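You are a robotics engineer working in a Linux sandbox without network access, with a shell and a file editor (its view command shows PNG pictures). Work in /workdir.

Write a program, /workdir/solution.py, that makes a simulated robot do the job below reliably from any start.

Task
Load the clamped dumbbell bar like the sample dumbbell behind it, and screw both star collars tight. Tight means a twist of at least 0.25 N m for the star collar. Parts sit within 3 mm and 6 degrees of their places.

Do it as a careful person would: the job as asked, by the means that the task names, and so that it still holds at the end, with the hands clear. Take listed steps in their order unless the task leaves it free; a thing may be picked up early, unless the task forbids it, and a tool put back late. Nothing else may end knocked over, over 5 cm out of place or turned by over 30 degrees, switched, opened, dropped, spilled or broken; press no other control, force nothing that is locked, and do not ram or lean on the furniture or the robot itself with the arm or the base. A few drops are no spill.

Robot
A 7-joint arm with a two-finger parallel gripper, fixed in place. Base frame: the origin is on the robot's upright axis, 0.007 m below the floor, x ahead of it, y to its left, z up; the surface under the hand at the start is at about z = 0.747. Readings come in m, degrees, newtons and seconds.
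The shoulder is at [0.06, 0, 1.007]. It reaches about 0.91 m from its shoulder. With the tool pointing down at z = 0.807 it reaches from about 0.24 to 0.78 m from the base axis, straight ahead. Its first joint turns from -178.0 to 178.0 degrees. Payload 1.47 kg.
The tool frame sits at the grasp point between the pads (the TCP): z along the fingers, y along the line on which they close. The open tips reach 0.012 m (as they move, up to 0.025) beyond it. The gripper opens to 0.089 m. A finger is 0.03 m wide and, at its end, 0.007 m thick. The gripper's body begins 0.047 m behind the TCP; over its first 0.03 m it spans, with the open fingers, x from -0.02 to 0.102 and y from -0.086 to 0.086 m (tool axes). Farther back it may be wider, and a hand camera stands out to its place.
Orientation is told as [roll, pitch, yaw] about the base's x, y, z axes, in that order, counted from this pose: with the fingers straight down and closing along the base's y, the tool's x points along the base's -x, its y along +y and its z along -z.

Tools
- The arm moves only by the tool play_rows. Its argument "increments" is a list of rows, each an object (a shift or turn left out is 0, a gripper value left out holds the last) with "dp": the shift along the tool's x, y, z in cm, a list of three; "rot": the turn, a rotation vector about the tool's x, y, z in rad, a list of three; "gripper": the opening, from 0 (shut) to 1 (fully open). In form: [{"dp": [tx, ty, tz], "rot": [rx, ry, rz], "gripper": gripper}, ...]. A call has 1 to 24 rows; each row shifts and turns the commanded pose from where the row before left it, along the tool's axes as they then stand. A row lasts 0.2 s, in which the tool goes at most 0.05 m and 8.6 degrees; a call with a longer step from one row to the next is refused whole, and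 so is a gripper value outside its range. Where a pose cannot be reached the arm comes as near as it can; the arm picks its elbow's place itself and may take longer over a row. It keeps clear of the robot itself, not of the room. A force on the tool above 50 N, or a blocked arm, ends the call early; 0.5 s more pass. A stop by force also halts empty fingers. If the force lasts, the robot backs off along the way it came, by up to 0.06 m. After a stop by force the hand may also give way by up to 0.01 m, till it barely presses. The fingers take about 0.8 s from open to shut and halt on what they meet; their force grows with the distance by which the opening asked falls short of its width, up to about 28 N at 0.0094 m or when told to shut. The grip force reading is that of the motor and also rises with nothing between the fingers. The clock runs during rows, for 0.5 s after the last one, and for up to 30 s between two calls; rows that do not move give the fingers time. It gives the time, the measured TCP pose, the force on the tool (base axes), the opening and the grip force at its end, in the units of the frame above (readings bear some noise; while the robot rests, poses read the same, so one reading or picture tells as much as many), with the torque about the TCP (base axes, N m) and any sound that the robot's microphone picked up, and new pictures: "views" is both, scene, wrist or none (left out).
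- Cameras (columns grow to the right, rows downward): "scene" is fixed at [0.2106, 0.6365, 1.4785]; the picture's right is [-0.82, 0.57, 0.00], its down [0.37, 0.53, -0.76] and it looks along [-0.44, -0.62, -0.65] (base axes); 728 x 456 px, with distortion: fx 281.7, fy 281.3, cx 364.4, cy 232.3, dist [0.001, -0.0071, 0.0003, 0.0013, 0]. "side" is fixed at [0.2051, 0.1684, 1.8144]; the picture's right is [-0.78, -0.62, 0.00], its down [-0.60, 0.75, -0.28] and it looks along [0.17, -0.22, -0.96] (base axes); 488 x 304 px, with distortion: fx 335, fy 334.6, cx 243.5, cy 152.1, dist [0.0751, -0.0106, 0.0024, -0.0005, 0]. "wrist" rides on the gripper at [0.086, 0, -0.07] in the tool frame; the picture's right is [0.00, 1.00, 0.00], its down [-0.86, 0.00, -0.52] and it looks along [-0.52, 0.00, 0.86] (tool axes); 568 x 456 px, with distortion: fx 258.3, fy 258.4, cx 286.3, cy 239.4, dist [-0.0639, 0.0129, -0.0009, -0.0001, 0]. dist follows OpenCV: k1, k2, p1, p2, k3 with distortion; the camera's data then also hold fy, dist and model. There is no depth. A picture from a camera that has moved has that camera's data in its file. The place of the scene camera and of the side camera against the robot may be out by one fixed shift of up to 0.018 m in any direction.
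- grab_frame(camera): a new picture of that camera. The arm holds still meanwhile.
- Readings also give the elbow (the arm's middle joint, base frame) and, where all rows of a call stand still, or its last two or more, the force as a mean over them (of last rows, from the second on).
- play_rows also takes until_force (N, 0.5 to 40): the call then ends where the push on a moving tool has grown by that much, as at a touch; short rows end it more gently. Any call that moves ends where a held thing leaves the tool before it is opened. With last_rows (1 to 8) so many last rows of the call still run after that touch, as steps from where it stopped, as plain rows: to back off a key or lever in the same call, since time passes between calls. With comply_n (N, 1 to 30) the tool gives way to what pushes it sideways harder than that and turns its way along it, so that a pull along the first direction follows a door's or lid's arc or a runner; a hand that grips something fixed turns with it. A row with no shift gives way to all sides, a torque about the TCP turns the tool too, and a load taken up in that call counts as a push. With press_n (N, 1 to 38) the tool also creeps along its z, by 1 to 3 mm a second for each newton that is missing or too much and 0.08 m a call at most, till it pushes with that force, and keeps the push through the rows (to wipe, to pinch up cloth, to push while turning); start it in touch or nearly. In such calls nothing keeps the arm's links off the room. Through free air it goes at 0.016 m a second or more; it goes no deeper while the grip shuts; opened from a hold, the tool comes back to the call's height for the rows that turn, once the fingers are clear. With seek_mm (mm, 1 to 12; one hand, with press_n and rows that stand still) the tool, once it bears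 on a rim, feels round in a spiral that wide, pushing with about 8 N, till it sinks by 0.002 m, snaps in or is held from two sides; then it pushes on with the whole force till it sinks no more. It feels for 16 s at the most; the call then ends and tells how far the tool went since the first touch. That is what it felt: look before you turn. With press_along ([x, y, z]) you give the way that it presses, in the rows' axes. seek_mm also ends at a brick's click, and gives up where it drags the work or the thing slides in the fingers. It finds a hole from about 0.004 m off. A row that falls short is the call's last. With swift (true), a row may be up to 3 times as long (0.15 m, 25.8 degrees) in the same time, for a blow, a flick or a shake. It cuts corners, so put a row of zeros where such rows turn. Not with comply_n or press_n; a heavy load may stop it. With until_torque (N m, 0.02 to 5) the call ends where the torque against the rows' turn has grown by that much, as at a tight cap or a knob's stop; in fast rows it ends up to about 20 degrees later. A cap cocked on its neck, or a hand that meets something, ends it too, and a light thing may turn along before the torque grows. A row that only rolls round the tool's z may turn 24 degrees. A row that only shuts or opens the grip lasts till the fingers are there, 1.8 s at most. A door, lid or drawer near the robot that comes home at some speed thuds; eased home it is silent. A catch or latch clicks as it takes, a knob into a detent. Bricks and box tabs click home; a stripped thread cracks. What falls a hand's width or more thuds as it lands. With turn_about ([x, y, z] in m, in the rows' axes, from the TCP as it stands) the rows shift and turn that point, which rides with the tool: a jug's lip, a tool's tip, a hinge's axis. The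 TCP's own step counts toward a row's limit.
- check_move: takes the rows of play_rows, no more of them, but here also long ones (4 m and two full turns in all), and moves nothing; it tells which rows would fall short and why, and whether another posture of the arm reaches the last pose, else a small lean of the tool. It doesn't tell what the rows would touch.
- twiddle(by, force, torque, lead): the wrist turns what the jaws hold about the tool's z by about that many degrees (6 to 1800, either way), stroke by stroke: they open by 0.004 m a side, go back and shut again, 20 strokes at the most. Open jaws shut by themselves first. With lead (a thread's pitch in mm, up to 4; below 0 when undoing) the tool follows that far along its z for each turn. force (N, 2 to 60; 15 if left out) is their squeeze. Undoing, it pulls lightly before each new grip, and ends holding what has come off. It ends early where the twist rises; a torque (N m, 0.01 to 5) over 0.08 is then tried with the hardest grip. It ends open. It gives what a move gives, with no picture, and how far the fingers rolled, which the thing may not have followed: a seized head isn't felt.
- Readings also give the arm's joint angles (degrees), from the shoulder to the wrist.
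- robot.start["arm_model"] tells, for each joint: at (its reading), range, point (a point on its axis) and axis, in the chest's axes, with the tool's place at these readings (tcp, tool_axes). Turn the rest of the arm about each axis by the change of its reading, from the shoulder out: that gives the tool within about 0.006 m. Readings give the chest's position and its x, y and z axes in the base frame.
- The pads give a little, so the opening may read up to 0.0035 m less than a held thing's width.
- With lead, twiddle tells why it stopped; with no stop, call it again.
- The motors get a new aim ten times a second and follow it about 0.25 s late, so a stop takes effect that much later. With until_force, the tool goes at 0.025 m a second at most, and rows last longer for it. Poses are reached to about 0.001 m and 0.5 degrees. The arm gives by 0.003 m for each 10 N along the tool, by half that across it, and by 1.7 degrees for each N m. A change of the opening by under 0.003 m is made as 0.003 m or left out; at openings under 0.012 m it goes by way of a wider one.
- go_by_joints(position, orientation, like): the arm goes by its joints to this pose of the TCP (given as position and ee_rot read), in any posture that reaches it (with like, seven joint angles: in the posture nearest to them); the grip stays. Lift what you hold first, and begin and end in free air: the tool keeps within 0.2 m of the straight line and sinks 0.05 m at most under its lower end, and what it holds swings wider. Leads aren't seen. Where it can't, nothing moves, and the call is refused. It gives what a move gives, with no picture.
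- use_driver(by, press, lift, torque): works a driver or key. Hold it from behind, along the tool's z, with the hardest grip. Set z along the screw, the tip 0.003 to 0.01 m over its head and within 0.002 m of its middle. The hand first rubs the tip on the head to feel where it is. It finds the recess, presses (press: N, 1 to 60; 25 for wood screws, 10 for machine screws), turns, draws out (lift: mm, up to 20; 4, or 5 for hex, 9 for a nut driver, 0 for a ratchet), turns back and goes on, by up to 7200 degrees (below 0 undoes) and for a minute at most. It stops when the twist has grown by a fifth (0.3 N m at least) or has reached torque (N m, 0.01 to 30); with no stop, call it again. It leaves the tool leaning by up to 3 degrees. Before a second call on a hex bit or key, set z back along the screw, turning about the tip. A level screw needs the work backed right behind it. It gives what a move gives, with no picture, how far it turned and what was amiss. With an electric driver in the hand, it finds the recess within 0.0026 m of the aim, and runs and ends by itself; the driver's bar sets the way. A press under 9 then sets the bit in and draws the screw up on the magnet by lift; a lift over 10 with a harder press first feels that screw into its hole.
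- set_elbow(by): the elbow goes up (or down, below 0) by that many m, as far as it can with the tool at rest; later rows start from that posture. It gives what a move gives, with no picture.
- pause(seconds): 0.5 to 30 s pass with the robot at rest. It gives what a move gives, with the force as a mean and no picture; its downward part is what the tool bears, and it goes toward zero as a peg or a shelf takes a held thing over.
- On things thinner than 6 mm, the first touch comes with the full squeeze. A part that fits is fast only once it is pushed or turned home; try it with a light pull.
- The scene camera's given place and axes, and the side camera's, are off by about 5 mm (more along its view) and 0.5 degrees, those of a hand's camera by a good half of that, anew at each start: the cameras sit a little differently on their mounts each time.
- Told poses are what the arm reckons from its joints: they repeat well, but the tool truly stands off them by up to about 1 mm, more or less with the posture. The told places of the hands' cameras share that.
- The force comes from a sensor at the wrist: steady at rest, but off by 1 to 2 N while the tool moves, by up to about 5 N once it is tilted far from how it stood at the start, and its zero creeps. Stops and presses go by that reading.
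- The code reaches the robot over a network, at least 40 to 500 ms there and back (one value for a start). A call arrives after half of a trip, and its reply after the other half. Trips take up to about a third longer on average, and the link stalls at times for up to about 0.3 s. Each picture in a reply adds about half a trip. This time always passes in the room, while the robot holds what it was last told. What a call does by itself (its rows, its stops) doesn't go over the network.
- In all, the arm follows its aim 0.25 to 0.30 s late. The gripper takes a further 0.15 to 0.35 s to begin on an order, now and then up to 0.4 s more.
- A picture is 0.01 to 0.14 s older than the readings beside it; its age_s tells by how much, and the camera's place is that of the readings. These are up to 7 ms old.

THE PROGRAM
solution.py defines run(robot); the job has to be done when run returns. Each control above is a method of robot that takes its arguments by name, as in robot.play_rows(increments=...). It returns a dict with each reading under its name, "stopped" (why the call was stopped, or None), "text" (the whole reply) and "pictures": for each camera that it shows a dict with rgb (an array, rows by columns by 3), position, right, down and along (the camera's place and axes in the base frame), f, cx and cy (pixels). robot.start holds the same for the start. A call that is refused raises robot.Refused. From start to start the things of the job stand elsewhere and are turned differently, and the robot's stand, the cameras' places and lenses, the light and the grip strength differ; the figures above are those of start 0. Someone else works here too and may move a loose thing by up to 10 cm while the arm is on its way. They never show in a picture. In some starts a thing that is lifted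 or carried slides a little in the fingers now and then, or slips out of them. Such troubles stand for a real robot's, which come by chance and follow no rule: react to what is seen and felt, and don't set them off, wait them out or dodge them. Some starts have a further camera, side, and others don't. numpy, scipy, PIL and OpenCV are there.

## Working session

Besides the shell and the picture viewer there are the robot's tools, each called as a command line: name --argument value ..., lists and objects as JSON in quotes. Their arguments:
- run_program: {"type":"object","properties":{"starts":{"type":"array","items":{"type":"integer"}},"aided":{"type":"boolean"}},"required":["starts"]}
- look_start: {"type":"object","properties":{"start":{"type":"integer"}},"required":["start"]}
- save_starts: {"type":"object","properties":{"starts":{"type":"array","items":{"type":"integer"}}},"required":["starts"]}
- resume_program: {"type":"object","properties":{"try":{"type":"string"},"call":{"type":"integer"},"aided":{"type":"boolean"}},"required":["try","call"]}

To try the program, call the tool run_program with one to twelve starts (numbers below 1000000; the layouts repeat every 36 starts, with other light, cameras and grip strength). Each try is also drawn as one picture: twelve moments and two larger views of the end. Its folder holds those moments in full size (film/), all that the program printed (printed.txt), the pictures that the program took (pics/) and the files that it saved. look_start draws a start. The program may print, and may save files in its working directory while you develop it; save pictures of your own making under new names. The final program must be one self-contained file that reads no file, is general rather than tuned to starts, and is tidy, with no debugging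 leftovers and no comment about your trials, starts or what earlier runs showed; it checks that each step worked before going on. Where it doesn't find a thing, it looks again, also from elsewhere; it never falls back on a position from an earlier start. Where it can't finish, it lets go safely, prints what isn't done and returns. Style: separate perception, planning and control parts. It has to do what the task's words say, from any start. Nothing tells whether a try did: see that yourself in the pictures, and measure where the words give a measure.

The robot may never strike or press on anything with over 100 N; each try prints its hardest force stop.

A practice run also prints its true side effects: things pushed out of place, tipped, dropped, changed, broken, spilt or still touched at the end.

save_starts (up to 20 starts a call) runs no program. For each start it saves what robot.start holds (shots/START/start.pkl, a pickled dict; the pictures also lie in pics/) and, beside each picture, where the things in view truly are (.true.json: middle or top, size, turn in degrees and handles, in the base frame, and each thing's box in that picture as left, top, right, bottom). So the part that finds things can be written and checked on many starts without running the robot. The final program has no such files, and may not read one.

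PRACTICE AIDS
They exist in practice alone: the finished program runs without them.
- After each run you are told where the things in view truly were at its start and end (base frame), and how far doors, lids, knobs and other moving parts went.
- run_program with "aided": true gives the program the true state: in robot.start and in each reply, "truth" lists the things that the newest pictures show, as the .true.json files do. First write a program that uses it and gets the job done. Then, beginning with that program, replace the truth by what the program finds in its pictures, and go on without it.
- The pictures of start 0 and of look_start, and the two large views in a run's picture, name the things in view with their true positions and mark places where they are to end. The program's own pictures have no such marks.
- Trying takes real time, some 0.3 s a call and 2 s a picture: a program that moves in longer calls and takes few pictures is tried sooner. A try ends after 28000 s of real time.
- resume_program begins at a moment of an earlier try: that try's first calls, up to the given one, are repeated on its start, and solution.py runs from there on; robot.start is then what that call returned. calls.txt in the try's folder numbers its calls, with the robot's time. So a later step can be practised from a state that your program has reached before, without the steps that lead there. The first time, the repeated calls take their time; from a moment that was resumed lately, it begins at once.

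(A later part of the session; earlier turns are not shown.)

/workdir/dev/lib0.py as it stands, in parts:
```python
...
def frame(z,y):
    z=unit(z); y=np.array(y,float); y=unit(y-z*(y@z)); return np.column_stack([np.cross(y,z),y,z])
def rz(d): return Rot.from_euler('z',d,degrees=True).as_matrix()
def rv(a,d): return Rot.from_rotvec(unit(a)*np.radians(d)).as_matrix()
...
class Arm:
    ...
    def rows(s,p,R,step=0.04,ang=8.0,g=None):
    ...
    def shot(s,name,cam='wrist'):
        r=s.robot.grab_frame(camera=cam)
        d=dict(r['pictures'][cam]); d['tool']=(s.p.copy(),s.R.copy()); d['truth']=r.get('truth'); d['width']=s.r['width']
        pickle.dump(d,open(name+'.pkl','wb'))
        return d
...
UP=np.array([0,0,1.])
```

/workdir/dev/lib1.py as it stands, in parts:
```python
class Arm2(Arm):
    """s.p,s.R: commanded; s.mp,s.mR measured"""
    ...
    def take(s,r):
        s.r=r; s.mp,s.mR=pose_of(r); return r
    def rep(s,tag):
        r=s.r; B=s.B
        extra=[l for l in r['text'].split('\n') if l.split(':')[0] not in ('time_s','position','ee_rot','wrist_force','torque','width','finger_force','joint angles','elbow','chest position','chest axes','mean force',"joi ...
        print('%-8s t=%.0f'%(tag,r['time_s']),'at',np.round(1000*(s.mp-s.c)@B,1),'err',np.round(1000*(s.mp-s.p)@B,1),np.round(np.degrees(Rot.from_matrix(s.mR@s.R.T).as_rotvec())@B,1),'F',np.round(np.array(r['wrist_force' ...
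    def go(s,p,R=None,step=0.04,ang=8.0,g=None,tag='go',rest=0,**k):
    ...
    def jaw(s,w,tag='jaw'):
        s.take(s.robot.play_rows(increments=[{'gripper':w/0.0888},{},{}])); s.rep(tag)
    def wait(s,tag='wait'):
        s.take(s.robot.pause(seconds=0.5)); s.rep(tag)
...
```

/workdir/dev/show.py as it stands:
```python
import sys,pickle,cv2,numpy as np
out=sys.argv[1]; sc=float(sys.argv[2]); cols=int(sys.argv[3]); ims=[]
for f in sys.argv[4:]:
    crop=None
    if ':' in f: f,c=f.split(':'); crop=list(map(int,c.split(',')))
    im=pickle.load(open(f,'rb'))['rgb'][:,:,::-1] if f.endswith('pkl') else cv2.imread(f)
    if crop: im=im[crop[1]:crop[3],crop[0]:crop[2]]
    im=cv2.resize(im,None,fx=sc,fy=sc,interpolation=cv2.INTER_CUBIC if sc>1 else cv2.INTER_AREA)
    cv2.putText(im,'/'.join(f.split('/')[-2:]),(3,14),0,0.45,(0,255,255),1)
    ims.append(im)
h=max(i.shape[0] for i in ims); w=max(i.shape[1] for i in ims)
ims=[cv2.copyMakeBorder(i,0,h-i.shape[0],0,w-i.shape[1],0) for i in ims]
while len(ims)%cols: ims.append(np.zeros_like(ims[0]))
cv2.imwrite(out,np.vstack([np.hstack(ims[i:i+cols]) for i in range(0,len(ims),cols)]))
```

View /workdir/tmp/a.png

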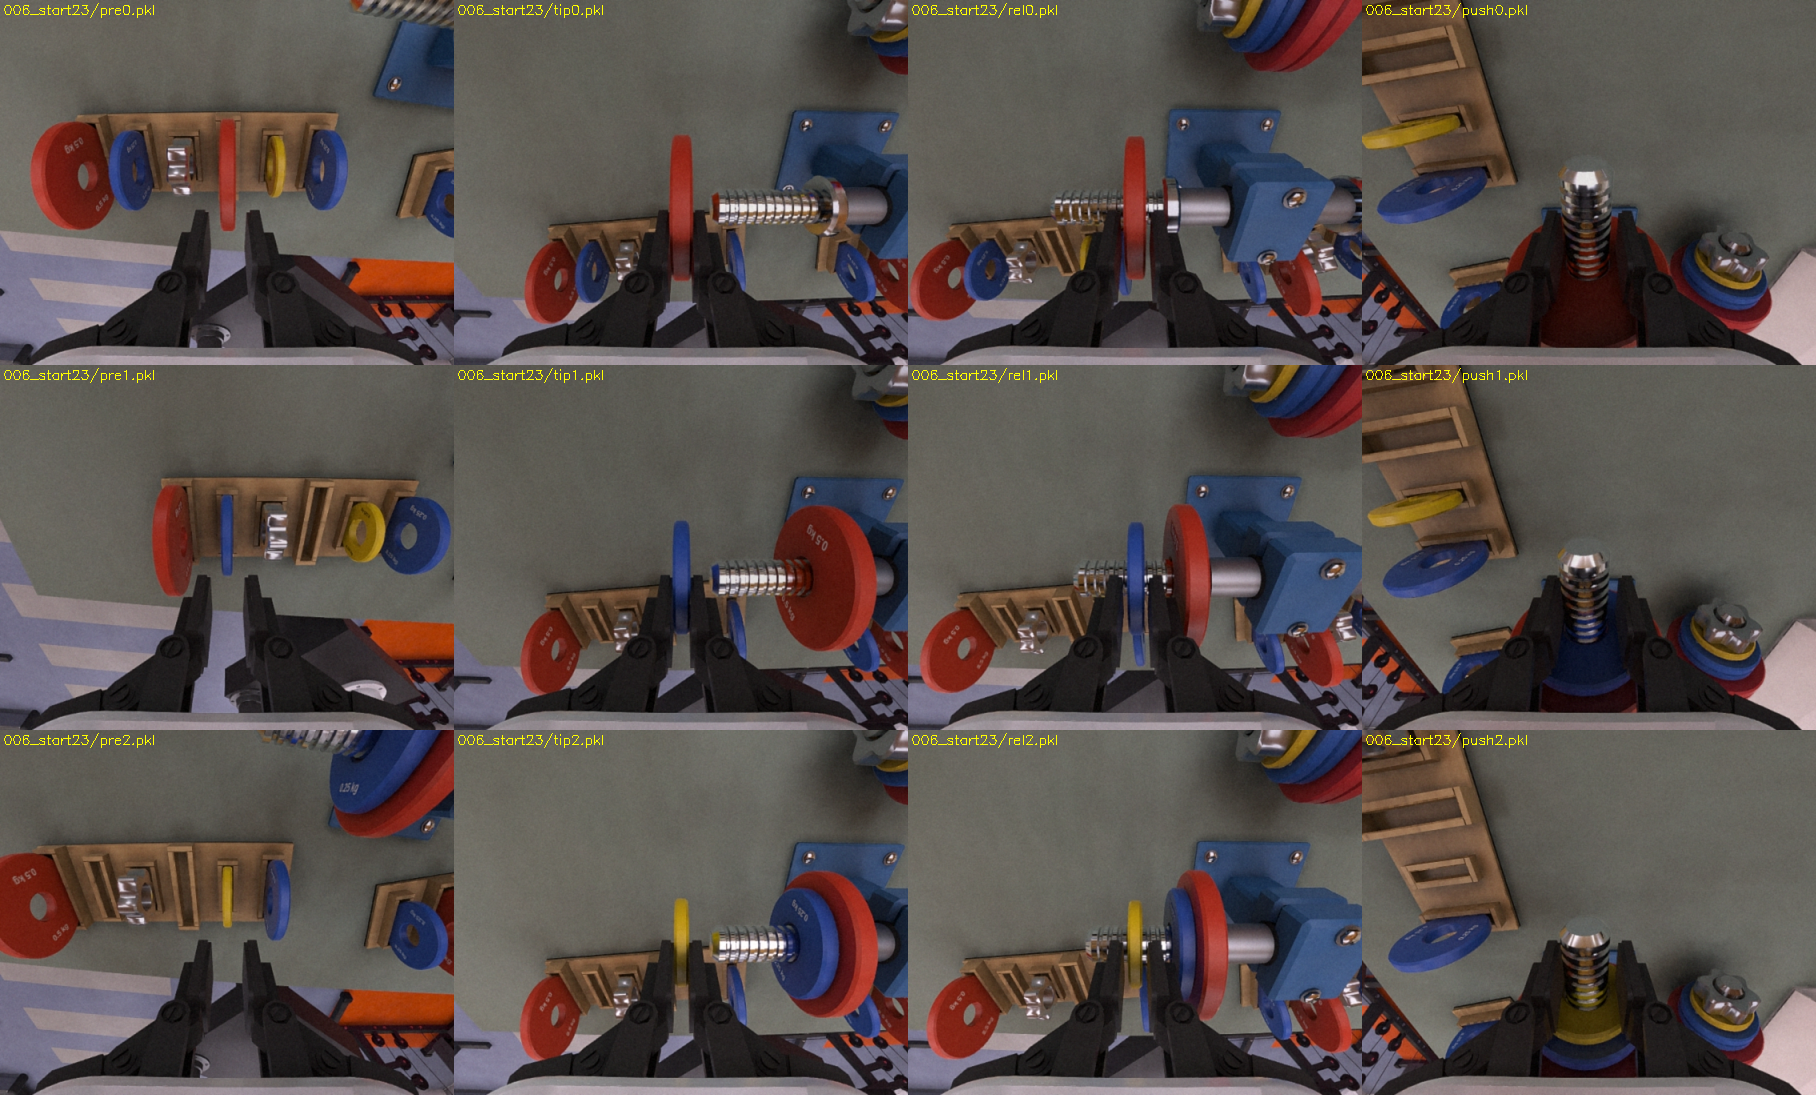

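```bash
cd /workdir; cat > dev/e4.py <<'E'
def run(robot):
    c=np.array([0.4399,0.3457,0.835]); u=rz(127.4)@[1,0,0]; out=rz(37.4)@[1,0,0]
    a=Arm2(robot,np.column_stack([u,out,UP]),c)
    Rx=frame(-UP,-out)
    pc=np.array([0.195,0.452,0.776]); ax=rz(133.5)@[1,0,0]
    Rc=frame(-UP,-(rz(43.5)@[1,0,0]))
    a.go(a.p+0.08*UP)
    g=pc+0.008*ax+0.0075*UP
    a.go([g[0],g[1],0.95],Rc,g=0.062/0.0888)
    a.go([g[0],g[1],0.84],rest=2); a.shot('pre')
    a.go(g,step=0.005,until_force=5,tag='down')
    a.jaw(0); a.shot('gr')
    a.go([g[0],g[1],0.95],step=0.02,rest=2,tag='lift'); a.shot('held')
    q=c+u*(0.144+0.009+0.008+0.01)+0.0075*UP
    a.go([q[0],q[1],0.95],Rx); a.go(q,step=0.02,rest=3,tag='pre'); a.shot('tip')
    a.go(q-0.035*u,step=0.002,until_force=5,tag='on'); a.wait(); a.shot('on')
    a.go(a.p-0.001*u,rest=2,tag='press')
    def swing(d,lead,tag,**k):
        n=int(np.ceil(abs(d)/7.5)); rows=[]
        for i in range(n):
            Q=rv(-u,d/n); p=c+Q@(a.p-c)-u*lead*d/n/360; R=Q@a.R
            rows+=a.rows(p,R,1,9); a.p,a.R=p,R
        a.take(robot.play_rows(increments=rows+[{}],**k)); a.rep(tag); 
    for k in range(3): swing(-15,0,'back')
    print(a.r['joint angles'])
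    for k in range(5): swing(15,0.006,'fwd')
    print(a.r['joint angles'])
    a.shot('turned')
    a.go(a.p+0.001*u,rest=2,tag='pull')
    a.go(a.p+0.001*u,rest=2,tag='pull')
    a.go(a.p+0.001*u,rest=2,tag='pull')
E
cat dev/lib0.py dev/lib1.py dev/e4.py > solution.py
```

```text
(no output)
```

resume_program --try "006_start23" --call 83

```text
start 23: the program ran to its end; ended at 191 s after 28 calls; force stops 0; side effects: db left is still touched; picture: runs/007_start23/film.png
truly, at the start (base frame, m): red weight plate middle [0.225, 0.42, 0.795], turned 43.0 degrees; red weight plate middle [0.135, 0.516, 0.795], turned 43.0 degrees; blue weight plate middle [0.285, 0.356, 0.785], turned 43.0 degrees; blue weight plate middle [0.165, 0.484, 0.785], turned 43.0 degrees; yellow weight plate middle [0.255, 0.388, 0.777], turned 43.0 degrees; red weight plate middle [0.398, 0.189, 0.795], turned 53.0 degrees; red weight plate middle [0.504, 0.11, 0.795], turned 53.0 degrees; blue weight plate middle [0.363, 0.215, 0.785], turned 53.0 degrees; blue weight plate middle [0.469, 0.136, 0.785], turned 53.0 degrees; yellow weight plate middle [0.54, 0.084, 0.777], turned 53.0 degrees; star collar middle [0.195, 0.452, 0.776], turned -46.0 degrees; star collar middle [0.434, 0.163, 0.776], turned -35.0 degrees; sample dumbbell middle [0.599, 0.35, 0.787], turned -54.0 degrees; slotted plate holder middle [0.21, 0.436, 0.753], turned -47.0 degrees; slotted plate holder middle [0.451, 0.149, 0.753], turned -37.0 degrees
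truly, at the end (base frame, m): red weight plate middle [0.394, 0.405, 0.834], turned 38.0 degrees; red weight plate middle [0.135, 0.516, 0.796], turned 43.0 degrees; blue weight plate middle [0.285, 0.356, 0.785], turned 43.0 degrees; blue weight plate middle [0.388, 0.413, 0.834], turned 38.0 degrees; yellow weight plate middle [0.383, 0.42, 0.834], turned 38.0 degrees; red weight plate middle [0.398, 0.189, 0.795], turned 53.0 degrees; red weight plate middle [0.504, 0.11, 0.795], turned 53.0 degrees; blue weight plate middle [0.363, 0.215, 0.785], turned 53.0 degrees; blue weight plate middle [0.469, 0.136, 0.785], turned 53.0 degrees; yellow weight plate middle [0.54, 0.084, 0.777], turned 53.0 degrees; star collar middle [0.352, 0.46, 0.835], turned 37.0 degrees; star collar middle [0.434, 0.163, 0.776], turned -35.0 degrees; slotted plate holder middle [0.21, 0.436, 0.753], turned -47.0 degrees; sample dumbbell middle [0.599, 0.35, 0.787], turned -54.0 degrees; slotted plate holder middle [0.451, 0.149, 0.753], turned -37.0 degrees; sample sign middle [0.774, 0.454, 0.821], turned -55.0 degrees
15.4] err [-0.4  0.5  0.4] [ 0.1  0.2 -0.1] F [-0.2  0.1 -1.3] T [ 0.01  0.03 -0.01] w 49.9 ff 27.8 
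go       t=165 at [171.3  -0.1 115. ] err [ 0.3 -0.1  0. ] [0.1 0.1 0. ] F [-0.3  0.1 -1.2] T [0.01 0.07 0.  ] w 49.9 ff 27.9 
pre      t=167 at [171.2  -0.8   7.3] err [ 0.2 -0.8 -0.2] [0.1 0.1 0. ] F [-0.1  0.2 -1.2] T [0.01 0.03 0.  ] w 49.9 ff 27.6 
on       t=171 at [153.   -0.3   7.7] err [ 0.  -0.3  0.2] [0.  0.1 0.1] F [ 0.4  0.  -0.3] T [-0.01  0.03  0.05] w 49.9 ff 28.0 ['stopped in row 13: the force on the tool changed by as much as was asked; the commanded pose now lies on the r']
wait     t=172 at [153.   -0.3   7.7] err [ 0.  -0.3  0.2] [0.1 0.1 0.1] F [ 0.2  0.1 -0.1] T [0.   0.01 0.05] w 49.9 ff 27.4 
press    t=174 at [153.   -0.3   7.7] err [ 1.  -0.3  0.2] [0.1 0.1 0.1] F [ 2.2  1.4 -0.5] T [0.02 0.01 0.02] w 49.9 ff 27.5 
back     t=176 at [153.    1.8   7.6] err [ 0.9 -0.2  0.4] [-1.3  0.   0.1] F [ 2.2 -1.5 -1.6] T [-0.93  0.1  -0.1 ] w 53.6 ff 26.8 
back     t=178 at [152.5   4.3   7.6] err [0.5 0.6 1.1] [-0.6  0.1 -0. ] F [1.9 1.  1. ] T [-0.33  0.02  0.03] w 55.7 ff 26.9 
back     t=179 at [152.2   5.4   6.3] err [0.2 0.1 1. ] [-4.8  0.  -0. ] F [ 1.5 -2.3  3.1] T [-0.41 -0.04 -0.01] w 55.7 ff 26.4 ['out of reach, approached as far as the arm can: row 2 (row 2: the arm is stretched; short by 0.001 m and 5.0 d']
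[48.2, 72.2, 19.7, 27.2, -4.3, 119.8, 112.6]
fwd      t=181 at [152.2   3.3   7.1] err [ 0.4 -0.4  0.6] [-4.6  0.4  0.1] F [1.8 1.3 2.8] T [-0.03  0.2   0.06] w 55.7 ff 26.1 
fwd      t=182 at [152.    1.2   8. ] err [ 0.5 -0.8  0.8] [-4.6  0.3  0.1] F [2.  1.9 0.5] T [-0.01  0.22  0.27] w 55.7 ff 25.9 
fwd      t=184 at [151.8  -0.8   7.6] err [ 0.5 -0.8  0.1] [-4.4 -0.2  0. ] F [0.9 2.2 0.6] T [ 0.02 -0.02  0.26] w 55.7 ff 26.4 
fwd      t=185 at [151.4  -2.9   7.4] err [ 0.4 -1.   0.2] [-4.3 -0.3 -0.1] F [ 1.6  3.1 -0.4] T [-0.01 -0.12  0.23] w 55.7 ff 26.2 
fwd      t=186 at [151.2  -4.9   6.3] err [ 0.4 -1.2 -0.2] [-4.1 -0.1 -0.1] F [1.  0.4 0.2] T [ 0.   -0.04  0.07] w 55.7 ff 26.0 
[77.8, 15.2, -23.3, 131.3, -65.3, 5.6, 173.4]
pull     t=188 at [151.2  -4.9   6.3] err [-0.6 -1.2 -0.2] [-4.1 -0.1 -0.1] F [-2.1  1.7 -0.1] T [-0.01 -0.05  0.1 ] w 55.7 ff 26.1 
pull     t=190 at [151.2  -4.9   6.3] err [-1.6 -1.2 -0.2] [-4.1 -0.1 -0.1] F [-3.6  0.9  0.5] T [ 0.   -0.02  0.15] w 55.7 ff 25.6 
pull     t=191 at [151.2  -4.9   6.3] err [-2.6 -1.2 -0.2] [-4.1 -0.2 -0.2] F [-3.5  0.8  0.4] T [-0.01 -0.03  0.14] w 55.7 ff 26.1
```

```bash
cd /workdir; D=$(ls -d runs/* | tail -1); cat $D/printed.txt | grep -v '^go' | tr -s ' '| cut -c1-200; python3 dev/show.py tmp/a.png 1 3 $D/{pre,gr,held,tip,on,turned}.pkl
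```

```text
down t=156 at [ 241.2 -131.3 -51.4] err [ 0.1 -0.4 0.1] [ 0.1 0.1 -0.1] F [-0.2 0.1 0.2] T [-0. 0.04 0. ] w 61.6 ff 0.1 
jaw t=158 at [ 241.1 -131.1 -51.1] err [-0. -0.3 0.4] [ 0.1 0.2 -0.1] F [-0.3 0. 0.2] T [0.02 0.04 0. ] w 49.9 ff 28.0 
lift t=162 at [ 240.8 -130.4 115.4] err [-0.4 0.5 0.4] [ 0.1 0.2 -0.1] F [-0.2 0.1 -1.3] T [ 0.01 0.03 -0.01] w 49.9 ff 27.8 
pre t=167 at [171.2 -0.8 7.3] err [ 0.2 -0.8 -0.2] [0.1 0.1 0. ] F [-0.1 0.2 -1.2] T [0.01 0.03 0. ] w 49.9 ff 27.6 
on t=171 at [153. -0.3 7.7] err [ 0. -0.3 0.2] [0. 0.1 0.1] F [ 0.4 0. -0.3] T [-0.01 0.03 0.05] w 49.9 ff 28.0 ['stopped in row 13: the force on the tool changed by as much as was asked; the commande
wait t=172 at [153. -0.3 7.7] err [ 0. -0.3 0.2] [0.1 0.1 0.1] F [ 0.2 0.1 -0.1] T [0. 0.01 0.05] w 49.9 ff 27.4 
press t=174 at [153. -0.3 7.7] err [ 1. -0.3 0.2] [0.1 0.1 0.1] F [ 2.2 1.4 -0.5] T [0.02 0.01 0.02] w 49.9 ff 27.5 
back t=176 at [153. 1.8 7.6] err [ 0.9 -0.2 0.4] [-1.3 0. 0.1] F [ 2.2 -1.5 -1.6] T [-0.93 0.1 -0.1 ] w 53.6 ff 26.8 
back t=178 at [152.5 4.3 7.6] err [0.5 0.6 1.1] [-0.6 0.1 -0. ] F [1.9 1. 1. ] T [-0.33 0.02 0.03] w 55.7 ff 26.9 
back t=179 at [152.2 5.4 6.3] err [0.2 0.1 1. ] [-4.8 0. -0. ] F [ 1.5 -2.3 3.1] T [-0.41 -0.04 -0.01] w 55.7 ff 26.4 ['out of reach, approached as far as the arm can: row 2 (row 2: the arm is stretch
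[48.2, 72.2, 19.7, 27.2, -4.3, 119.8, 112.6]
fwd t=181 at [152.2 3.3 7.1] err [ 0.4 -0.4 0.6] [-4.6 0.4 0.1] F [1.8 1.3 2.8] T [-0.03 0.2 0.06] w 55.7 ff 26.1 
fwd t=182 at [152. 1.2 8. ] err [ 0.5 -0.8 0.8] [-4.6 0.3 0.1] F [2. 1.9 0.5] T [-0.01 0.22 0.27] w 55.7 ff 25.9 
fwd t=184 at [151.8 -0.8 7.6] err [ 0.5 -0.8 0.1] [-4.4 -0.2 0. ] F [0.9 2.2 0.6] T [ 0.02 -0.02 0.26] w 55.7 ff 26.4 
fwd t=185 at [151.4 -2.9 7.4] err [ 0.4 -1. 0.2] [-4.3 -0.3 -0.1] F [ 1.6 3.1 -0.4] T [-0.01 -0.12 0.23] w 55.7 ff 26.2 
fwd t=186 at [151.2 -4.9 6.3] err [ 0.4 -1.2 -0.2] [-4.1 -0.1 -0.1] F [1. 0.4 0.2] T [ 0. -0.04 0.07] w 55.7 ff 26.0 
[77.8, 15.2, -23.3, 131.3, -65.3, 5.6, 173.4]
pull t=188 at [151.2 -4.9 6.3] err [-0.6 -1.2 -0.2] [-4.1 -0.1 -0.1] F [-2.1 1.7 -0.1] T [-0.01 -0.05 0.1 ] w 55.7 ff 26.1 
pull t=190 at [151.2 -4.9 6.3] err [-1.6 -1.2 -0.2] [-4.1 -0.1 -0.1] F [-3.6 0.9 0.5] T [ 0. -0.02 0.15] w 55.7 ff 25.6 
pull t=191 at [151.2 -4.9 6.3] err [-2.6 -1.2 -0.2] [-4.1 -0.2 -0.2] F [-3.5 0.8 0.4] T [-0.01 -0.03 0.14] w 55.7 ff 26.1 
```

View /workdir/tmp/a.png

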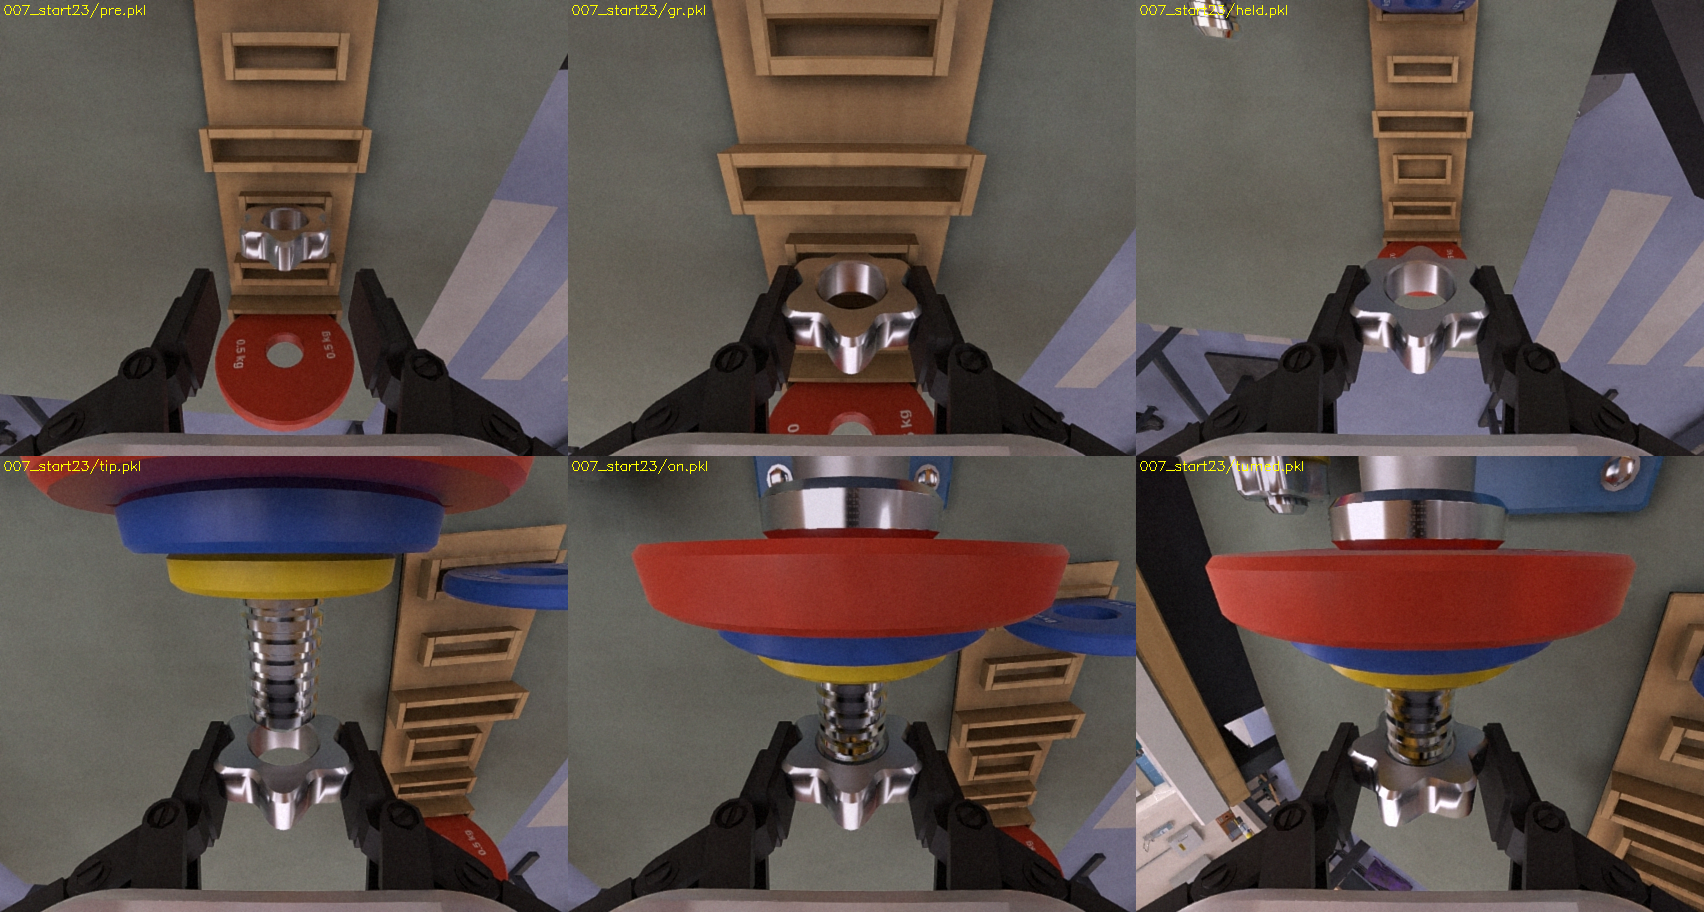

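```bash
cd /workdir; sed -n 80,100p runs/007_start23/calls.txt; cat > dev/e5.py <<'E'
def run(robot):
    c=np.array([0.4399,0.3457,0.835]); u=rz(127.4)@[1,0,0]; out=rz(37.4)@[1,0,0]
    a=Arm2(robot,np.column_stack([u,out,UP]),c)
    def swing(d,lead,st=8.0):
        n=int(np.ceil(abs(d)/st)); rows=[]
        for i in range(n):
            Q=rv(-u,d/n); p=c+Q@(a.p-c)-u*lead*d/n/360; R=Q@a.R
            rows+=a.rows(p,R,1,9); a.p,a.R=p,R
        return rows
    def play(rows,tag,**k):
        r=a.take(robot.play_rows(increments=rows,**k)); a.rep(tag); return r
    play(swing(24,0.006),'first')
    for k in range(60):
        r=a.take(robot.play_rows(increments=[{'gripper':0.064/0.0888}]+swing(-60,0)+[{},{},{'gripper':0}]))
        if k<3 or k%6==0: a.rep('regrip'); print(r['joint angles'])
        if k%6==0: a.shot('s%02d'%k)
        r=play(swing(60,0.006),'turn%d'%k,until_torque=0.15)
        if k<3 or k%6==0: print(r['joint angles'])
        if r['stopped']: break
    print(r['text'])
    a.wait(); a.shot('end')
E
cat dev/lib0.py dev/lib1.py dev/e5.py > solution.py
```

```text
80 143.8 s play_rows
81 145.4 s play_rows
82 145.7 s grab_frame
83 146.1 s grab_frame
84 147.4 s play_rows
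85 150.7 s play_rows
86 152.5 s play_rows
87 152.8 s grab_frame
88 156.1 s play_rows
89 158.4 s play_rows
90 158.7 s grab_frame
91 161.8 s play_rows
92 162.1 s grab_frame
93 164.6 s play_rows
94 167.2 s play_rows
95 167.5 s grab_frame
96 171.0 s play_rows
97 172.3 s pause
98 172.5 s grab_frame
99 174.1 s play_rows
100 176.1 s play_rows
```

resume_program --try "007_start23" --call 97

```text
start 23: the program ran to its end; ended at 311 s after 42 calls; force stops 0; side effects: db left is still touched; picture: runs/008_start23/film.png
truly, at the start (base frame, m): red weight plate middle [0.225, 0.42, 0.795], turned 43.0 degrees; red weight plate middle [0.135, 0.516, 0.795], turned 43.0 degrees; blue weight plate middle [0.285, 0.356, 0.785], turned 43.0 degrees; blue weight plate middle [0.165, 0.484, 0.785], turned 43.0 degrees; yellow weight plate middle [0.255, 0.388, 0.777], turned 43.0 degrees; red weight plate middle [0.398, 0.189, 0.795], turned 53.0 degrees; red weight plate middle [0.504, 0.11, 0.795], turned 53.0 degrees; blue weight plate middle [0.363, 0.215, 0.785], turned 53.0 degrees; blue weight plate middle [0.469, 0.136, 0.785], turned 53.0 degrees; yellow weight plate middle [0.54, 0.084, 0.777], turned 53.0 degrees; star collar middle [0.195, 0.452, 0.776], turned -46.0 degrees; star collar middle [0.434, 0.163, 0.776], turned -35.0 degrees; sample dumbbell middle [0.599, 0.35, 0.787], turned -54.0 degrees; slotted plate holder middle [0.21, 0.436, 0.753], turned -47.0 degrees; slotted plate holder middle [0.451, 0.149, 0.753], turned -37.0 degrees
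truly, at the end (base frame, m): red weight plate middle [0.394, 0.405, 0.834], turned 38.0 degrees; red weight plate middle [0.135, 0.516, 0.796], turned 43.0 degrees; blue weight plate middle [0.285, 0.356, 0.785], turned 43.0 degrees; blue weight plate middle [0.388, 0.413, 0.834], turned 38.0 degrees; yellow weight plate middle [0.383, 0.42, 0.834], turned 38.0 degrees; red weight plate middle [0.398, 0.189, 0.795], turned 53.0 degrees; red weight plate middle [0.504, 0.11, 0.795], turned 53.0 degrees; blue weight plate middle [0.363, 0.215, 0.785], turned 53.0 degrees; blue weight plate middle [0.469, 0.136, 0.785], turned 53.0 degrees; yellow weight plate middle [0.54, 0.084, 0.777], turned 53.0 degrees; star collar middle [0.363, 0.446, 0.835], turned -143.0 degrees; star collar middle [0.434, 0.163, 0.776], turned -35.0 degrees; slotted plate holder middle [0.21, 0.436, 0.753], turned -47.0 degrees; sample dumbbell middle [0.599, 0.35, 0.787], turned -54.0 degrees; slotted plate holder middle [0.451, 0.149, 0.753], turned -37.0 degrees; sample sign middle [0.774, 0.454, 0.821], turned -55.0 degrees
1.5 0.1] T [-0.03 -0.08 -0.01] w 49.9 ff 27.4 
[48.9, 14.0, 8.6, 129.6, -36.0, 16.7, 142.2]
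turn7    t=234 at [145.3  -4.1   8.4] err [ 0.4 -0.7  1.4] [ 0.2  0.  -0. ] F [ 0.3 -0.7  0. ] T [-0.    0.07  0.01] w 49.9 ff 27.4 
turn8    t=242 at [144.9  -4.3   9. ] err [ 1.  -0.9  2. ] [ 0.2 -0.2 -0.1] F [ 0.4 -1.6  0.2] T [ 0.02  0.01 -0.01] w 49.9 ff 27.5 
turn9    t=249 at [143.9  -4.6   9.4] err [ 1.  -1.2  2.4] [ 0.2 -0.2 -0.1] F [-0.5 -1.9  1. ] T [0.09 0.02 0.  ] w 49.9 ff 27.9 
turn10   t=256 at [143.3  -4.8   9.6] err [ 1.4 -1.4  2.6] [-0.  -0.1 -0.1] F [-0.2 -1.9  0.6] T [ 0.02  0.01 -0.02] w 49.9 ff 27.3 
turn11   t=264 at [142.2  -4.7   9.9] err [ 1.3 -1.3  2.9] [ 0.2 -0.1 -0.1] F [-0.2 -2.   0.4] T [0.   0.08 0.  ] w 49.9 ff 27.5 
regrip   t=269 at [142.5   6.2   9.3] err [1.6 1.9 2.8] [-0.4  0.1 -0.1] F [1.7 8.5 0.4] T [-0.16  0.21  0.01] w 49.7 ff 28.2 
[44.7, 58.4, 17.3, 50.9, -2.4, 105.9, 111.1]
turn12   t=272 at [141.5  -4.8  10.3] err [ 1.6 -1.3  3.3] [ 0.  0. -0.] F [-0.4 -1.6  0.2] T [ 0.03  0.19 -0.02] w 49.7 ff 27.4 
[50.6, 13.2, 6.4, 130.4, -33.7, 16.3, 139.9]
turn13   t=279 at [140.7  -5.1  10.1] err [ 1.8 -1.7  3.1] [-0.1  0.  -0.1] F [ 0.1 -2.2  0.1] T [ 0.   -0.02  0.  ] w 49.7 ff 27.8 
turn14   t=286 at [140.   -5.   10.6] err [ 2.1 -1.6  3.6] [ 0.1 -0.1 -0.1] F [-0.7 -2.   0.5] T [0.03 0.03 0.02] w 49.7 ff 27.9 
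turn15   t=294 at [139.1  -5.3  11. ] err [ 2.2 -1.9  4. ] [ 0.   0.  -0.1] F [-1.5 -2.9  0.7] T [ 0.01 -0.02  0.02] w 49.7 ff 27.7 
turn16   t=302 at [138.1  -5.2  11. ] err [ 2.3 -1.8  4. ] [ 0.2 -0.1 -0.1] F [-2.4 -3.1  1.4] T [0.07 0.08 0.08] w 49.7 ff 27.5 
turn17   t=309 at [138.4  -0.3  13. ] err [3.6 3.1 6. ] [23.1  0.  -0.1] F [-0.2 -0.6  0.4] T [-0.2   0.01  0.  ] w 49.7 ff 28.1 ['stopped in row 6: the torque grew by the amount asked; the commanded pose is now the measured one']
time_s: 308.7
position: [0.3556, 0.4555, 0.848]
ee_rot: [-0.8, -0.1, 127.4]
wrist_force: [-0.4, -0.5, 0.4]
torque: [0.13, -0.15, 0.0]
width: 0.0497
finger_force: 28.1
joint angles: [41.1, 22.1, 17.4, 110.0, -8.9, 48.4, 115.7]
elbow: [0.168, 0.1149, 1.2601]
joints allow a turn about the tool's z of: [70.0, -320.0]
chest position: [-0.0002, 0.0, 1.007]
chest axes: [[1.0, 0.0, 0.0], [0.0, 1.0, 0.0], [0.0, 0.0, 1.0]]
stopped in row 6: the torque grew by the amount asked; the commanded pose is now the measured one
wait     t=310 at [138.4  -0.3  13. ] err [3.6 3.1 6. ] [23.1  0.1 -0.1] F [-0.4 -1.   0.4] T [-0.2   0.03 -0.01] w 49.7 ff 27.9
```

```bash
cd /workdir; D=$(ls -d runs/* | tail -1); cat $D/printed.txt | grep -v '^go' | tr -s ' '| cut -c1-170 | head -60
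```

```text
first t=174 at [152.9 -3.7 7.3] err [ 0. -0.3 0.3] [-0. -0.2 -0.1] F [ 0.3 -0.3 0. ] T [ 0.04 -0.12 0.03] w 49.9 ff 28.1 
regrip t=178 at [152.5 4.3 6.2] err [-0.3 -0. -0.3] [-0.1 0.1 -0. ] F [0. 3.3 0.2] T [-0.01 0.04 0. ] w 49.9 ff 27.8 
[44.4, 59.7, 20.2, 49.8, -4.2, 106.1, 112.9]
turn0 t=181 at [151.4 -3.4 6.6] err [-0.5 -0. -0.4] [-0.1 -0.1 0.1] F [-0.4 4.3 0.1] T [-0.02 -0.01 0.02] w 49.9 ff 27.0 
[49.4, 14.6, 8.7, 129.0, -36.7, 17.0, 143.2]
regrip t=187 at [151.7 4.2 6. ] err [-0.1 -0.1 -0.5] [-0. 0.1 -0.1] F [-0.3 0.7 0.4] T [-0.04 0.04 -0.03] w 49.9 ff 28.0 
[44.9, 59.6, 18.8, 49.8, -3.1, 106.2, 112.4]
turn1 t=189 at [150.9 -3.2 6.6] err [ 0. 0.2 -0.4] [ 0.1 -0.1 0.1] F [0.6 2.7 0. ] T [0. 0.13 0.04] w 49.9 ff 27.6 
[48.1, 14.7, 9.8, 128.9, -36.8, 17.2, 143.0]
regrip t=194 at [150.8 4.8 7.1] err [-0.1 0.4 0.6] [-0.1 0.1 -0.2] F [2.1 5. 0.3] T [-0.01 -0.02 0.01] w 49.9 ff 27.6 
[44.6, 59.6, 19.4, 49.7, -3.6, 106.3, 112.5]
turn2 t=197 at [150.1 -3.7 7.7] err [ 0.2 -0.3 0.7] [-0. -0.1 -0. ] F [ 1.7 -0.3 0.1] T [-0. -0.03 0.01] w 49.9 ff 27.3 
[49.8, 14.3, 8.0, 129.2, -35.9, 17.0, 142.4]
turn3 t=204 at [149.1 -3.8 7.9] err [ 0.2 -0.4 0.9] [ 0.2 -0.2 -0.1] F [ 0.9 -0.1 0. ] T [ 0.01 -0.04 -0.03] w 49.9 ff 27.5 
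turn4 t=212 at [147.8 -4.2 8.3] err [-0. -0.8 1.3] [ 0.3 -0.1 -0. ] F [ 0.3 -1.3 0.8] T [ 0.01 -0.05 -0.01] w 49.9 ff 27.8 
turn5 t=219 at [147.4 -4. 8.4] err [ 0.6 -0.6 1.4] [ 0.1 -0.1 -0. ] F [ 0.4 -1.7 0.7] T [0.03 0.02 0. ] w 49.9 ff 27.4 
regrip t=224 at [148.1 5.1 7.4] err [1.2 0.7 0.9] [-0.3 0.2 -0.2] F [1.8 4.1 0.4] T [-0.07 0.01 -0.01] w 49.9 ff 27.9 
[45.0, 58.8, 17.7, 50.6, -2.4, 105.8, 111.7]
turn6 t=227 at [147.1 -4.4 8.4] err [ 1.2 -0.9 1.4] [-0.1 0. -0. ] F [2.8 1.5 0.1] T [-0.03 -0.08 -0.01] w 49.9 ff 27.4 
[48.9, 14.0, 8.6, 129.6, -36.0, 16.7, 142.2]
turn7 t=234 at [145.3 -4.1 8.4] err [ 0.4 -0.7 1.4] [ 0.2 0. -0. ] F [ 0.3 -0.7 0. ] T [-0. 0.07 0.01] w 49.9 ff 27.4 
turn8 t=242 at [144.9 -4.3 9. ] err [ 1. -0.9 2. ] [ 0.2 -0.2 -0.1] F [ 0.4 -1.6 0.2] T [ 0.02 0.01 -0.01] w 49.9 ff 27.5 
turn9 t=249 at [143.9 -4.6 9.4] err [ 1. -1.2 2.4] [ 0.2 -0.2 -0.1] F [-0.5 -1.9 1. ] T [0.09 0.02 0. ] w 49.9 ff 27.9 
turn10 t=256 at [143.3 -4.8 9.6] err [ 1.4 -1.4 2.6] [-0. -0.1 -0.1] F [-0.2 -1.9 0.6] T [ 0.02 0.01 -0.02] w 49.9 ff 27.3 
turn11 t=264 at [142.2 -4.7 9.9] err [ 1.3 -1.3 2.9] [ 0.2 -0.1 -0.1] F [-0.2 -2. 0.4] T [0. 0.08 0. ] w 49.9 ff 27.5 
regrip t=269 at [142.5 6.2 9.3] err [1.6 1.9 2.8] [-0.4 0.1 -0.1] F [1.7 8.5 0.4] T [-0.16 0.21 0.01] w 49.7 ff 28.2 
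[44.7, 58.4, 17.3, 50.9, -2.4, 105.9, 111.1]
turn12 t=272 at [141.5 -4.8 10.3] err [ 1.6 -1.3 3.3] [ 0. 0. -0.] F [-0.4 -1.6 0.2] T [ 0.03 0.19 -0.02] w 49.7 ff 27.4 
[50.6, 13.2, 6.4, 130.4, -33.7, 16.3, 139.9]
turn13 t=279 at [140.7 -5.1 10.1] err [ 1.8 -1.7 3.1] [-0.1 0. -0.1] F [ 0.1 -2.2 0.1] T [ 0. -0.02 0. ] w 49.7 ff 27.8 
turn14 t=286 at [140. -5. 10.6] err [ 2.1 -1.6 3.6] [ 0.1 -0.1 -0.1] F [-0.7 -2. 0.5] T [0.03 0.03 0.02] w 49.7 ff 27.9 
turn15 t=294 at [139.1 -5.3 11. ] err [ 2.2 -1.9 4. ] [ 0. 0. -0.1] F [-1.5 -2.9 0.7] T [ 0.01 -0.02 0.02] w 49.7 ff 27.7 
turn16 t=302 at [138.1 -5.2 11. ] err [ 2.3 -1.8 4. ] [ 0.2 -0.1 -0.1] F [-2.4 -3.1 1.4] T [0.07 0.08 0.08] w 49.7 ff 27.5 
turn17 t=309 at [138.4 -0.3 13. ] err [3.6 3.1 6. ] [23.1 0. -0.1] F [-0.2 -0.6 0.4] T [-0.2 0.01 0. ] w 49.7 ff 28.1 ['stopped in row 6: the torque grew by the amount as
time_s: 308.7
position: [0.3556, 0.4555, 0.848]
ee_rot: [-0.8, -0.1, 127.4]
wrist_force: [-0.4, -0.5, 0.4]
torque: [0.13, -0.15, 0.0]
width: 0.0497
finger_force: 28.1
joint angles: [41.1, 22.1, 17.4, 110.0, -8.9, 48.4, 115.7]
elbow: [0.168, 0.1149, 1.2601]
joints allow a turn about the tool's z of: [70.0, -320.0]
chest position: [-0.0002, 0.0, 1.007]
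chest axes: [[1.0, 0.0, 0.0], [0.0, 1.0, 0.0], [0.0, 0.0, 1.0]]
stopped in row 6: the torque grew by the amount asked; the commanded pose is now the measured one
wait t=310 at [138.4 -0.3 13. ] err [3.6 3.1 6. ] [23.1 0.1 -0.1] F [-0.4 -1. 0.4] T [-0.2 0.03 -0.01] w 49.7 ff 27.9 
```

```bash
cd /workdir; tail -3 runs/008_start23/calls.txt; cat > dev/e6.py <<'E'
def run(robot):
    c=np.array([0.4399,0.3457,0.835]); u=rz(127.4)@[1,0,0]; out=rz(37.4)@[1,0,0]
    a=Arm2(robot,np.column_stack([u,out,UP]),c)
    def swing(d,lead,st=8.0):
        n=int(np.ceil(abs(d)/st)); rows=[]
        for i in range(n):
            Q=rv(-u,d/n); p=c+Q@(a.p-c)-u*lead*d/n/360; R=Q@a.R
            rows+=a.rows(p,R,1,9); a.p,a.R=p,R
        return rows
    def play(rows,tag,**k):
        r=a.take(robot.play_rows(increments=rows,**k)); a.rep(tag); return r
    a.jaw(0.064)
    a.go(c+0.135*u+0.006*UP,rest=2)
    # drift test, open
    for k in range(3):
        play(swing(-35,0)+swing(35,0)+[{},{}],'free')
    for k in range(3):
        a.jaw(0); a.jaw(0.064)
    a.jaw(0)
    for k in range(12):
        r=play(swing(1.5,0.006)+[{},{}],'step%d'%k)
        if r['width']>0.053: break
    a.wait(); a.wait()
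    a.jaw(0.064); a.jaw(0);a.jaw(0.064)
    a.go(a.p+0.1*UP)
    print('rounding test')
    for k in range(3):
        play([{'dp':[0.004,0.0,0.014]}]*20+[{},{}],'tiny')
E
cat dev/lib0.py dev/lib1.py dev/e6.py > solution.py
```

```text
137 308.7 s play_rows
138 310.0 s pause
139 310.3 s grab_frame
```

resume_program --try "008_start23" --call 138

```text
start 23: the program ran to its end; ended at 374 s after 29 calls; force stops 0; side effects: none; picture: runs/009_start23/film.png
truly, at the start (base frame, m): red weight plate middle [0.225, 0.42, 0.795], turned 43.0 degrees; red weight plate middle [0.135, 0.516, 0.795], turned 43.0 degrees; blue weight plate middle [0.285, 0.356, 0.785], turned 43.0 degrees; blue weight plate middle [0.165, 0.484, 0.785], turned 43.0 degrees; yellow weight plate middle [0.255, 0.388, 0.777], turned 43.0 degrees; red weight plate middle [0.398, 0.189, 0.795], turned 53.0 degrees; red weight plate middle [0.504, 0.11, 0.795], turned 53.0 degrees; blue weight plate middle [0.363, 0.215, 0.785], turned 53.0 degrees; blue weight plate middle [0.469, 0.136, 0.785], turned 53.0 degrees; yellow weight plate middle [0.54, 0.084, 0.777], turned 53.0 degrees; star collar middle [0.195, 0.452, 0.776], turned -46.0 degrees; star collar middle [0.434, 0.163, 0.776], turned -35.0 degrees; sample dumbbell middle [0.599, 0.35, 0.787], turned -54.0 degrees; slotted plate holder middle [0.21, 0.436, 0.753], turned -47.0 degrees; slotted plate holder middle [0.451, 0.149, 0.753], turned -37.0 degrees
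truly, at the end (base frame, m): red weight plate middle [0.394, 0.405, 0.834], turned 38.0 degrees; red weight plate middle [0.135, 0.516, 0.796], turned 43.0 degrees; blue weight plate middle [0.285, 0.356, 0.785], turned 43.0 degrees; blue weight plate middle [0.388, 0.413, 0.834], turned 38.0 degrees; yellow weight plate middle [0.383, 0.42, 0.834], turned 38.0 degrees; red weight plate middle [0.398, 0.189, 0.795], turned 53.0 degrees; red weight plate middle [0.504, 0.11, 0.795], turned 53.0 degrees; blue weight plate middle [0.363, 0.215, 0.785], turned 53.0 degrees; blue weight plate middle [0.469, 0.136, 0.785], turned 53.0 degrees; yellow weight plate middle [0.54, 0.084, 0.777], turned 53.0 degrees; star collar middle [0.363, 0.446, 0.835], turned -142.0 degrees; star collar middle [0.434, 0.163, 0.776], turned -35.0 degrees; slotted plate holder middle [0.21, 0.436, 0.753], turned -47.0 degrees; sample dumbbell middle [0.599, 0.35, 0.787], turned -54.0 degrees; slotted plate holder middle [0.451, 0.149, 0.753], turned -37.0 degrees; sample sign middle [0.774, 0.454, 0.821], turned -55.0 degrees
0.4 -0.   0.4] T [-0.01  0.07  0.  ] w 49.9 ff 27.7 
jaw      t=335 at [134.5  -0.3   5. ] err [-0.5 -0.3 -1. ] [ 0.4 -0.2 -0.1] F [-0.4  0.1  0.2] T [0.   0.06 0.01] w 64.4 ff 0.1 
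jaw      t=337 at [134.5  -0.3   5.1] err [-0.5 -0.3 -0.9] [ 0.5 -0.2 -0.1] F [-0.3 -0.1  0.4] T [-0.01  0.05  0.01] w 49.9 ff 27.8 
step0    t=338 at [134.6  -0.3   5. ] err [-0.4 -0.2 -1. ] [ 1.7 -0.1 -0. ] F [0.3 2.7 1.1] T [ 0.94 -0.09  0.08] w 49.9 ff 27.4 
step1    t=340 at [134.6  -0.5   4.6] err [-0.4 -0.2 -1.4] [ 2.3 -0.1 -0. ] F [0.7 4.5 0.3] T [1.12 0.02 0.01] w 50.4 ff 27.6 
step2    t=341 at [134.5  -0.5   4. ] err [-0.5 -0.1 -2. ] [2.4 0.2 0.1] F [1.1 5.8 0.4] T [1.   0.05 0.02] w 50.8 ff 27.8 
step3    t=343 at [134.5  -0.6   3.2] err [-0.4  0.  -2.8] [2.5 0.1 0.1] F [1.  6.6 0.2] T [ 1.15  0.1  -0.02] w 51.3 ff 27.8 
step4    t=344 at [134.6  -0.7   2.6] err [-0.3  0.1 -3.3] [ 2.7 -0.   0.1] F [0.8 6.9 0.2] T [1.16 0.07 0.03] w 51.5 ff 28.6 
step5    t=345 at [134.6  -0.8   2.3] err [-0.3  0.1 -3.6] [2.3 0.2 0.2] F [0.4 6.2 0.3] T [ 1.1  -0.    0.07] w 52.4 ff 28.1 
step6    t=347 at [134.5  -0.9   2.4] err [-0.3  0.2 -3.5] [2.4 0.1 0.2] F [1.2 8.7 0.3] T [1.04 0.06 0.04] w 52.9 ff 28.5 
step7    t=348 at [134.5  -0.9   2.3] err [-0.3  0.4 -3.6] [2.3 0.1 0.2] F [1.1 7.9 0.2] T [1.03 0.03 0.03] w 53.1 ff 27.5 
wait     t=350 at [134.5  -0.9   2.3] err [-0.3  0.4 -3.6] [2.3 0.1 0.2] F [1.1 7.8 0.3] T [0.99 0.03 0.03] w 53.1 ff 27.9 
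wait     t=351 at [134.5  -0.9   2.3] err [-0.3  0.4 -3.6] [2.3 0.1 0.2] F [1.  7.6 0.2] T [1.01 0.05 0.09] w 53.1 ff 27.2 
jaw      t=353 at [134.5  -0.9   2.3] err [-0.3  0.4 -3.6] [ 2.4 -0.   0.2] F [-0.2 -0.   0.2] T [-0.02  0.04  0.01] w 64.4 ff 0.2 
jaw      t=355 at [134.5  -0.9   2.4] err [-0.3  0.4 -3.5] [ 2.4 -0.   0.2] F [-0.1  0.   0.3] T [-0.    0.04  0.01] w 53.1 ff 27.3 
jaw      t=357 at [134.4  -1.    2.4] err [-0.4  0.3 -3.5] [ 2.4 -0.   0.2] F [-0.2 -0.2  0.3] T [-0.02  0.05  0.02] w 64.4 ff 0.0 
go       t=359 at [134.9  -1.7 104.2] err [ 0.1 -0.5 -1.7] [0.4 0.  0.2] F [-0.3 -0.3 -0.2] T [-0.06  0.04  0.01] w 64.4 ff 0.0 
rounding test
tiny     t=364 at [134.8  -0.4 102.7] err [-0.   0.8 -3.2] [0.3 0.  0.2] F [-0.  -0.1  0.2] T [-0.02  0.02  0.  ] w 64.4 ff 0.1 
tiny     t=369 at [134.7  -0.2 100.7] err [-0.1  1.  -5.2] [0.3 0.  0.2] F [-0.2 -0.2  0.4] T [-0.02  0.04  0.01] w 64.4 ff 0.1 
tiny     t=374 at [134.7  -0.1  98.5] err [-0.1  1.2 -7.4] [0.3 0.  0.2] F [-0.1 -0.2  0.4] T [-0.01  0.02  0.  ] w 64.4 ff 0.0
```

```bash
cd /workdir; D=$(ls -d runs/* | tail -1); cat $D/printed.txt | tr -s ' '| cut -c1-170 | head -16
```

```text
jaw t=313 at [138.3 -0.3 12.1] err [-0.2 -0. -0.8] [0.5 0.1 0. ] F [-0.3 0.1 0.3] T [0.01 0.06 0. ] w 63.9 ff 0.0 
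go t=314 at [134.5 -0.3 4.8] err [-0.5 -0.3 -1.2] [0.5 0.1 0. ] F [-0.3 -0.1 0.4] T [-0.02 0.05 0. ] w 63.9 ff 0.0 
free t=317 at [135. -0.3 4.9] err [ 0. -0.3 -1.1] [0.6 0.1 0. ] F [-0.2 -0.3 0.2] T [-0.04 0.03 0. ] w 63.9 ff 0.1 
free t=320 at [134.7 0. 5. ] err [-0.3 0. -1. ] [ 0.3 0.1 -0.1] F [-0.1 0. 0.2] T [-0.02 0.02 0. ] w 63.9 ff 0.1 
free t=324 at [134.5 -0.1 5.1] err [-0.5 -0.1 -0.9] [ 0.3 -0.2 -0.1] F [-0.4 -0. 0.3] T [-0.01 0.06 0. ] w 63.9 ff 0.0 
jaw t=326 at [134.6 -0.3 4.9] err [-0.4 -0.3 -1.1] [ 0.4 -0.2 -0.1] F [-0.3 0. 0.2] T [-0.01 0.04 0.01] w 49.9 ff 27.5 
jaw t=328 at [134.6 -0.3 4.9] err [-0.4 -0.3 -1.1] [ 0.4 -0.2 -0.1] F [-0.3 0.1 0.2] T [0.01 0.06 0. ] w 64.4 ff 0.1 
jaw t=330 at [134.5 -0.3 5. ] err [-0.5 -0.3 -1. ] [ 0.4 -0.2 -0.1] F [-0.2 0.1 0.4] T [-0.01 0.04 0.01] w 49.9 ff 27.5 
jaw t=332 at [134.5 -0.3 5. ] err [-0.5 -0.3 -1. ] [ 0.4 -0.2 -0.1] F [-0.3 0. 0.3] T [-0. 0.05 0.01] w 64.4 ff 0.0 
jaw t=333 at [134.5 -0.3 5. ] err [-0.5 -0.3 -1. ] [ 0.4 -0.2 -0.1] F [-0.4 -0. 0.4] T [-0.01 0.07 0. ] w 49.9 ff 27.7 
jaw t=335 at [134.5 -0.3 5. ] err [-0.5 -0.3 -1. ] [ 0.4 -0.2 -0.1] F [-0.4 0.1 0.2] T [0. 0.06 0.01] w 64.4 ff 0.1 
jaw t=337 at [134.5 -0.3 5.1] err [-0.5 -0.3 -0.9] [ 0.5 -0.2 -0.1] F [-0.3 -0.1 0.4] T [-0.01 0.05 0.01] w 49.9 ff 27.8 
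step0 t=338 at [134.6 -0.3 5. ] err [-0.4 -0.2 -1. ] [ 1.7 -0.1 -0. ] F [0.3 2.7 1.1] T [ 0.94 -0.09 0.08] w 49.9 ff 27.4 
step1 t=340 at [134.6 -0.5 4.6] err [-0.4 -0.2 -1.4] [ 2.3 -0.1 -0. ] F [0.7 4.5 0.3] T [1.12 0.02 0.01] w 50.4 ff 27.6 
step2 t=341 at [134.5 -0.5 4. ] err [-0.5 -0.1 -2. ] [2.4 0.2 0.1] F [1.1 5.8 0.4] T [1. 0.05 0.02] w 50.8 ff 27.8 
step3 t=343 at [134.5 -0.6 3.2] err [-0.4 0. -2.8] [2.5 0.1 0.1] F [1. 6.6 0.2] T [ 1.15 0.1 -0.02] w 51.3 ff 27.8 
```

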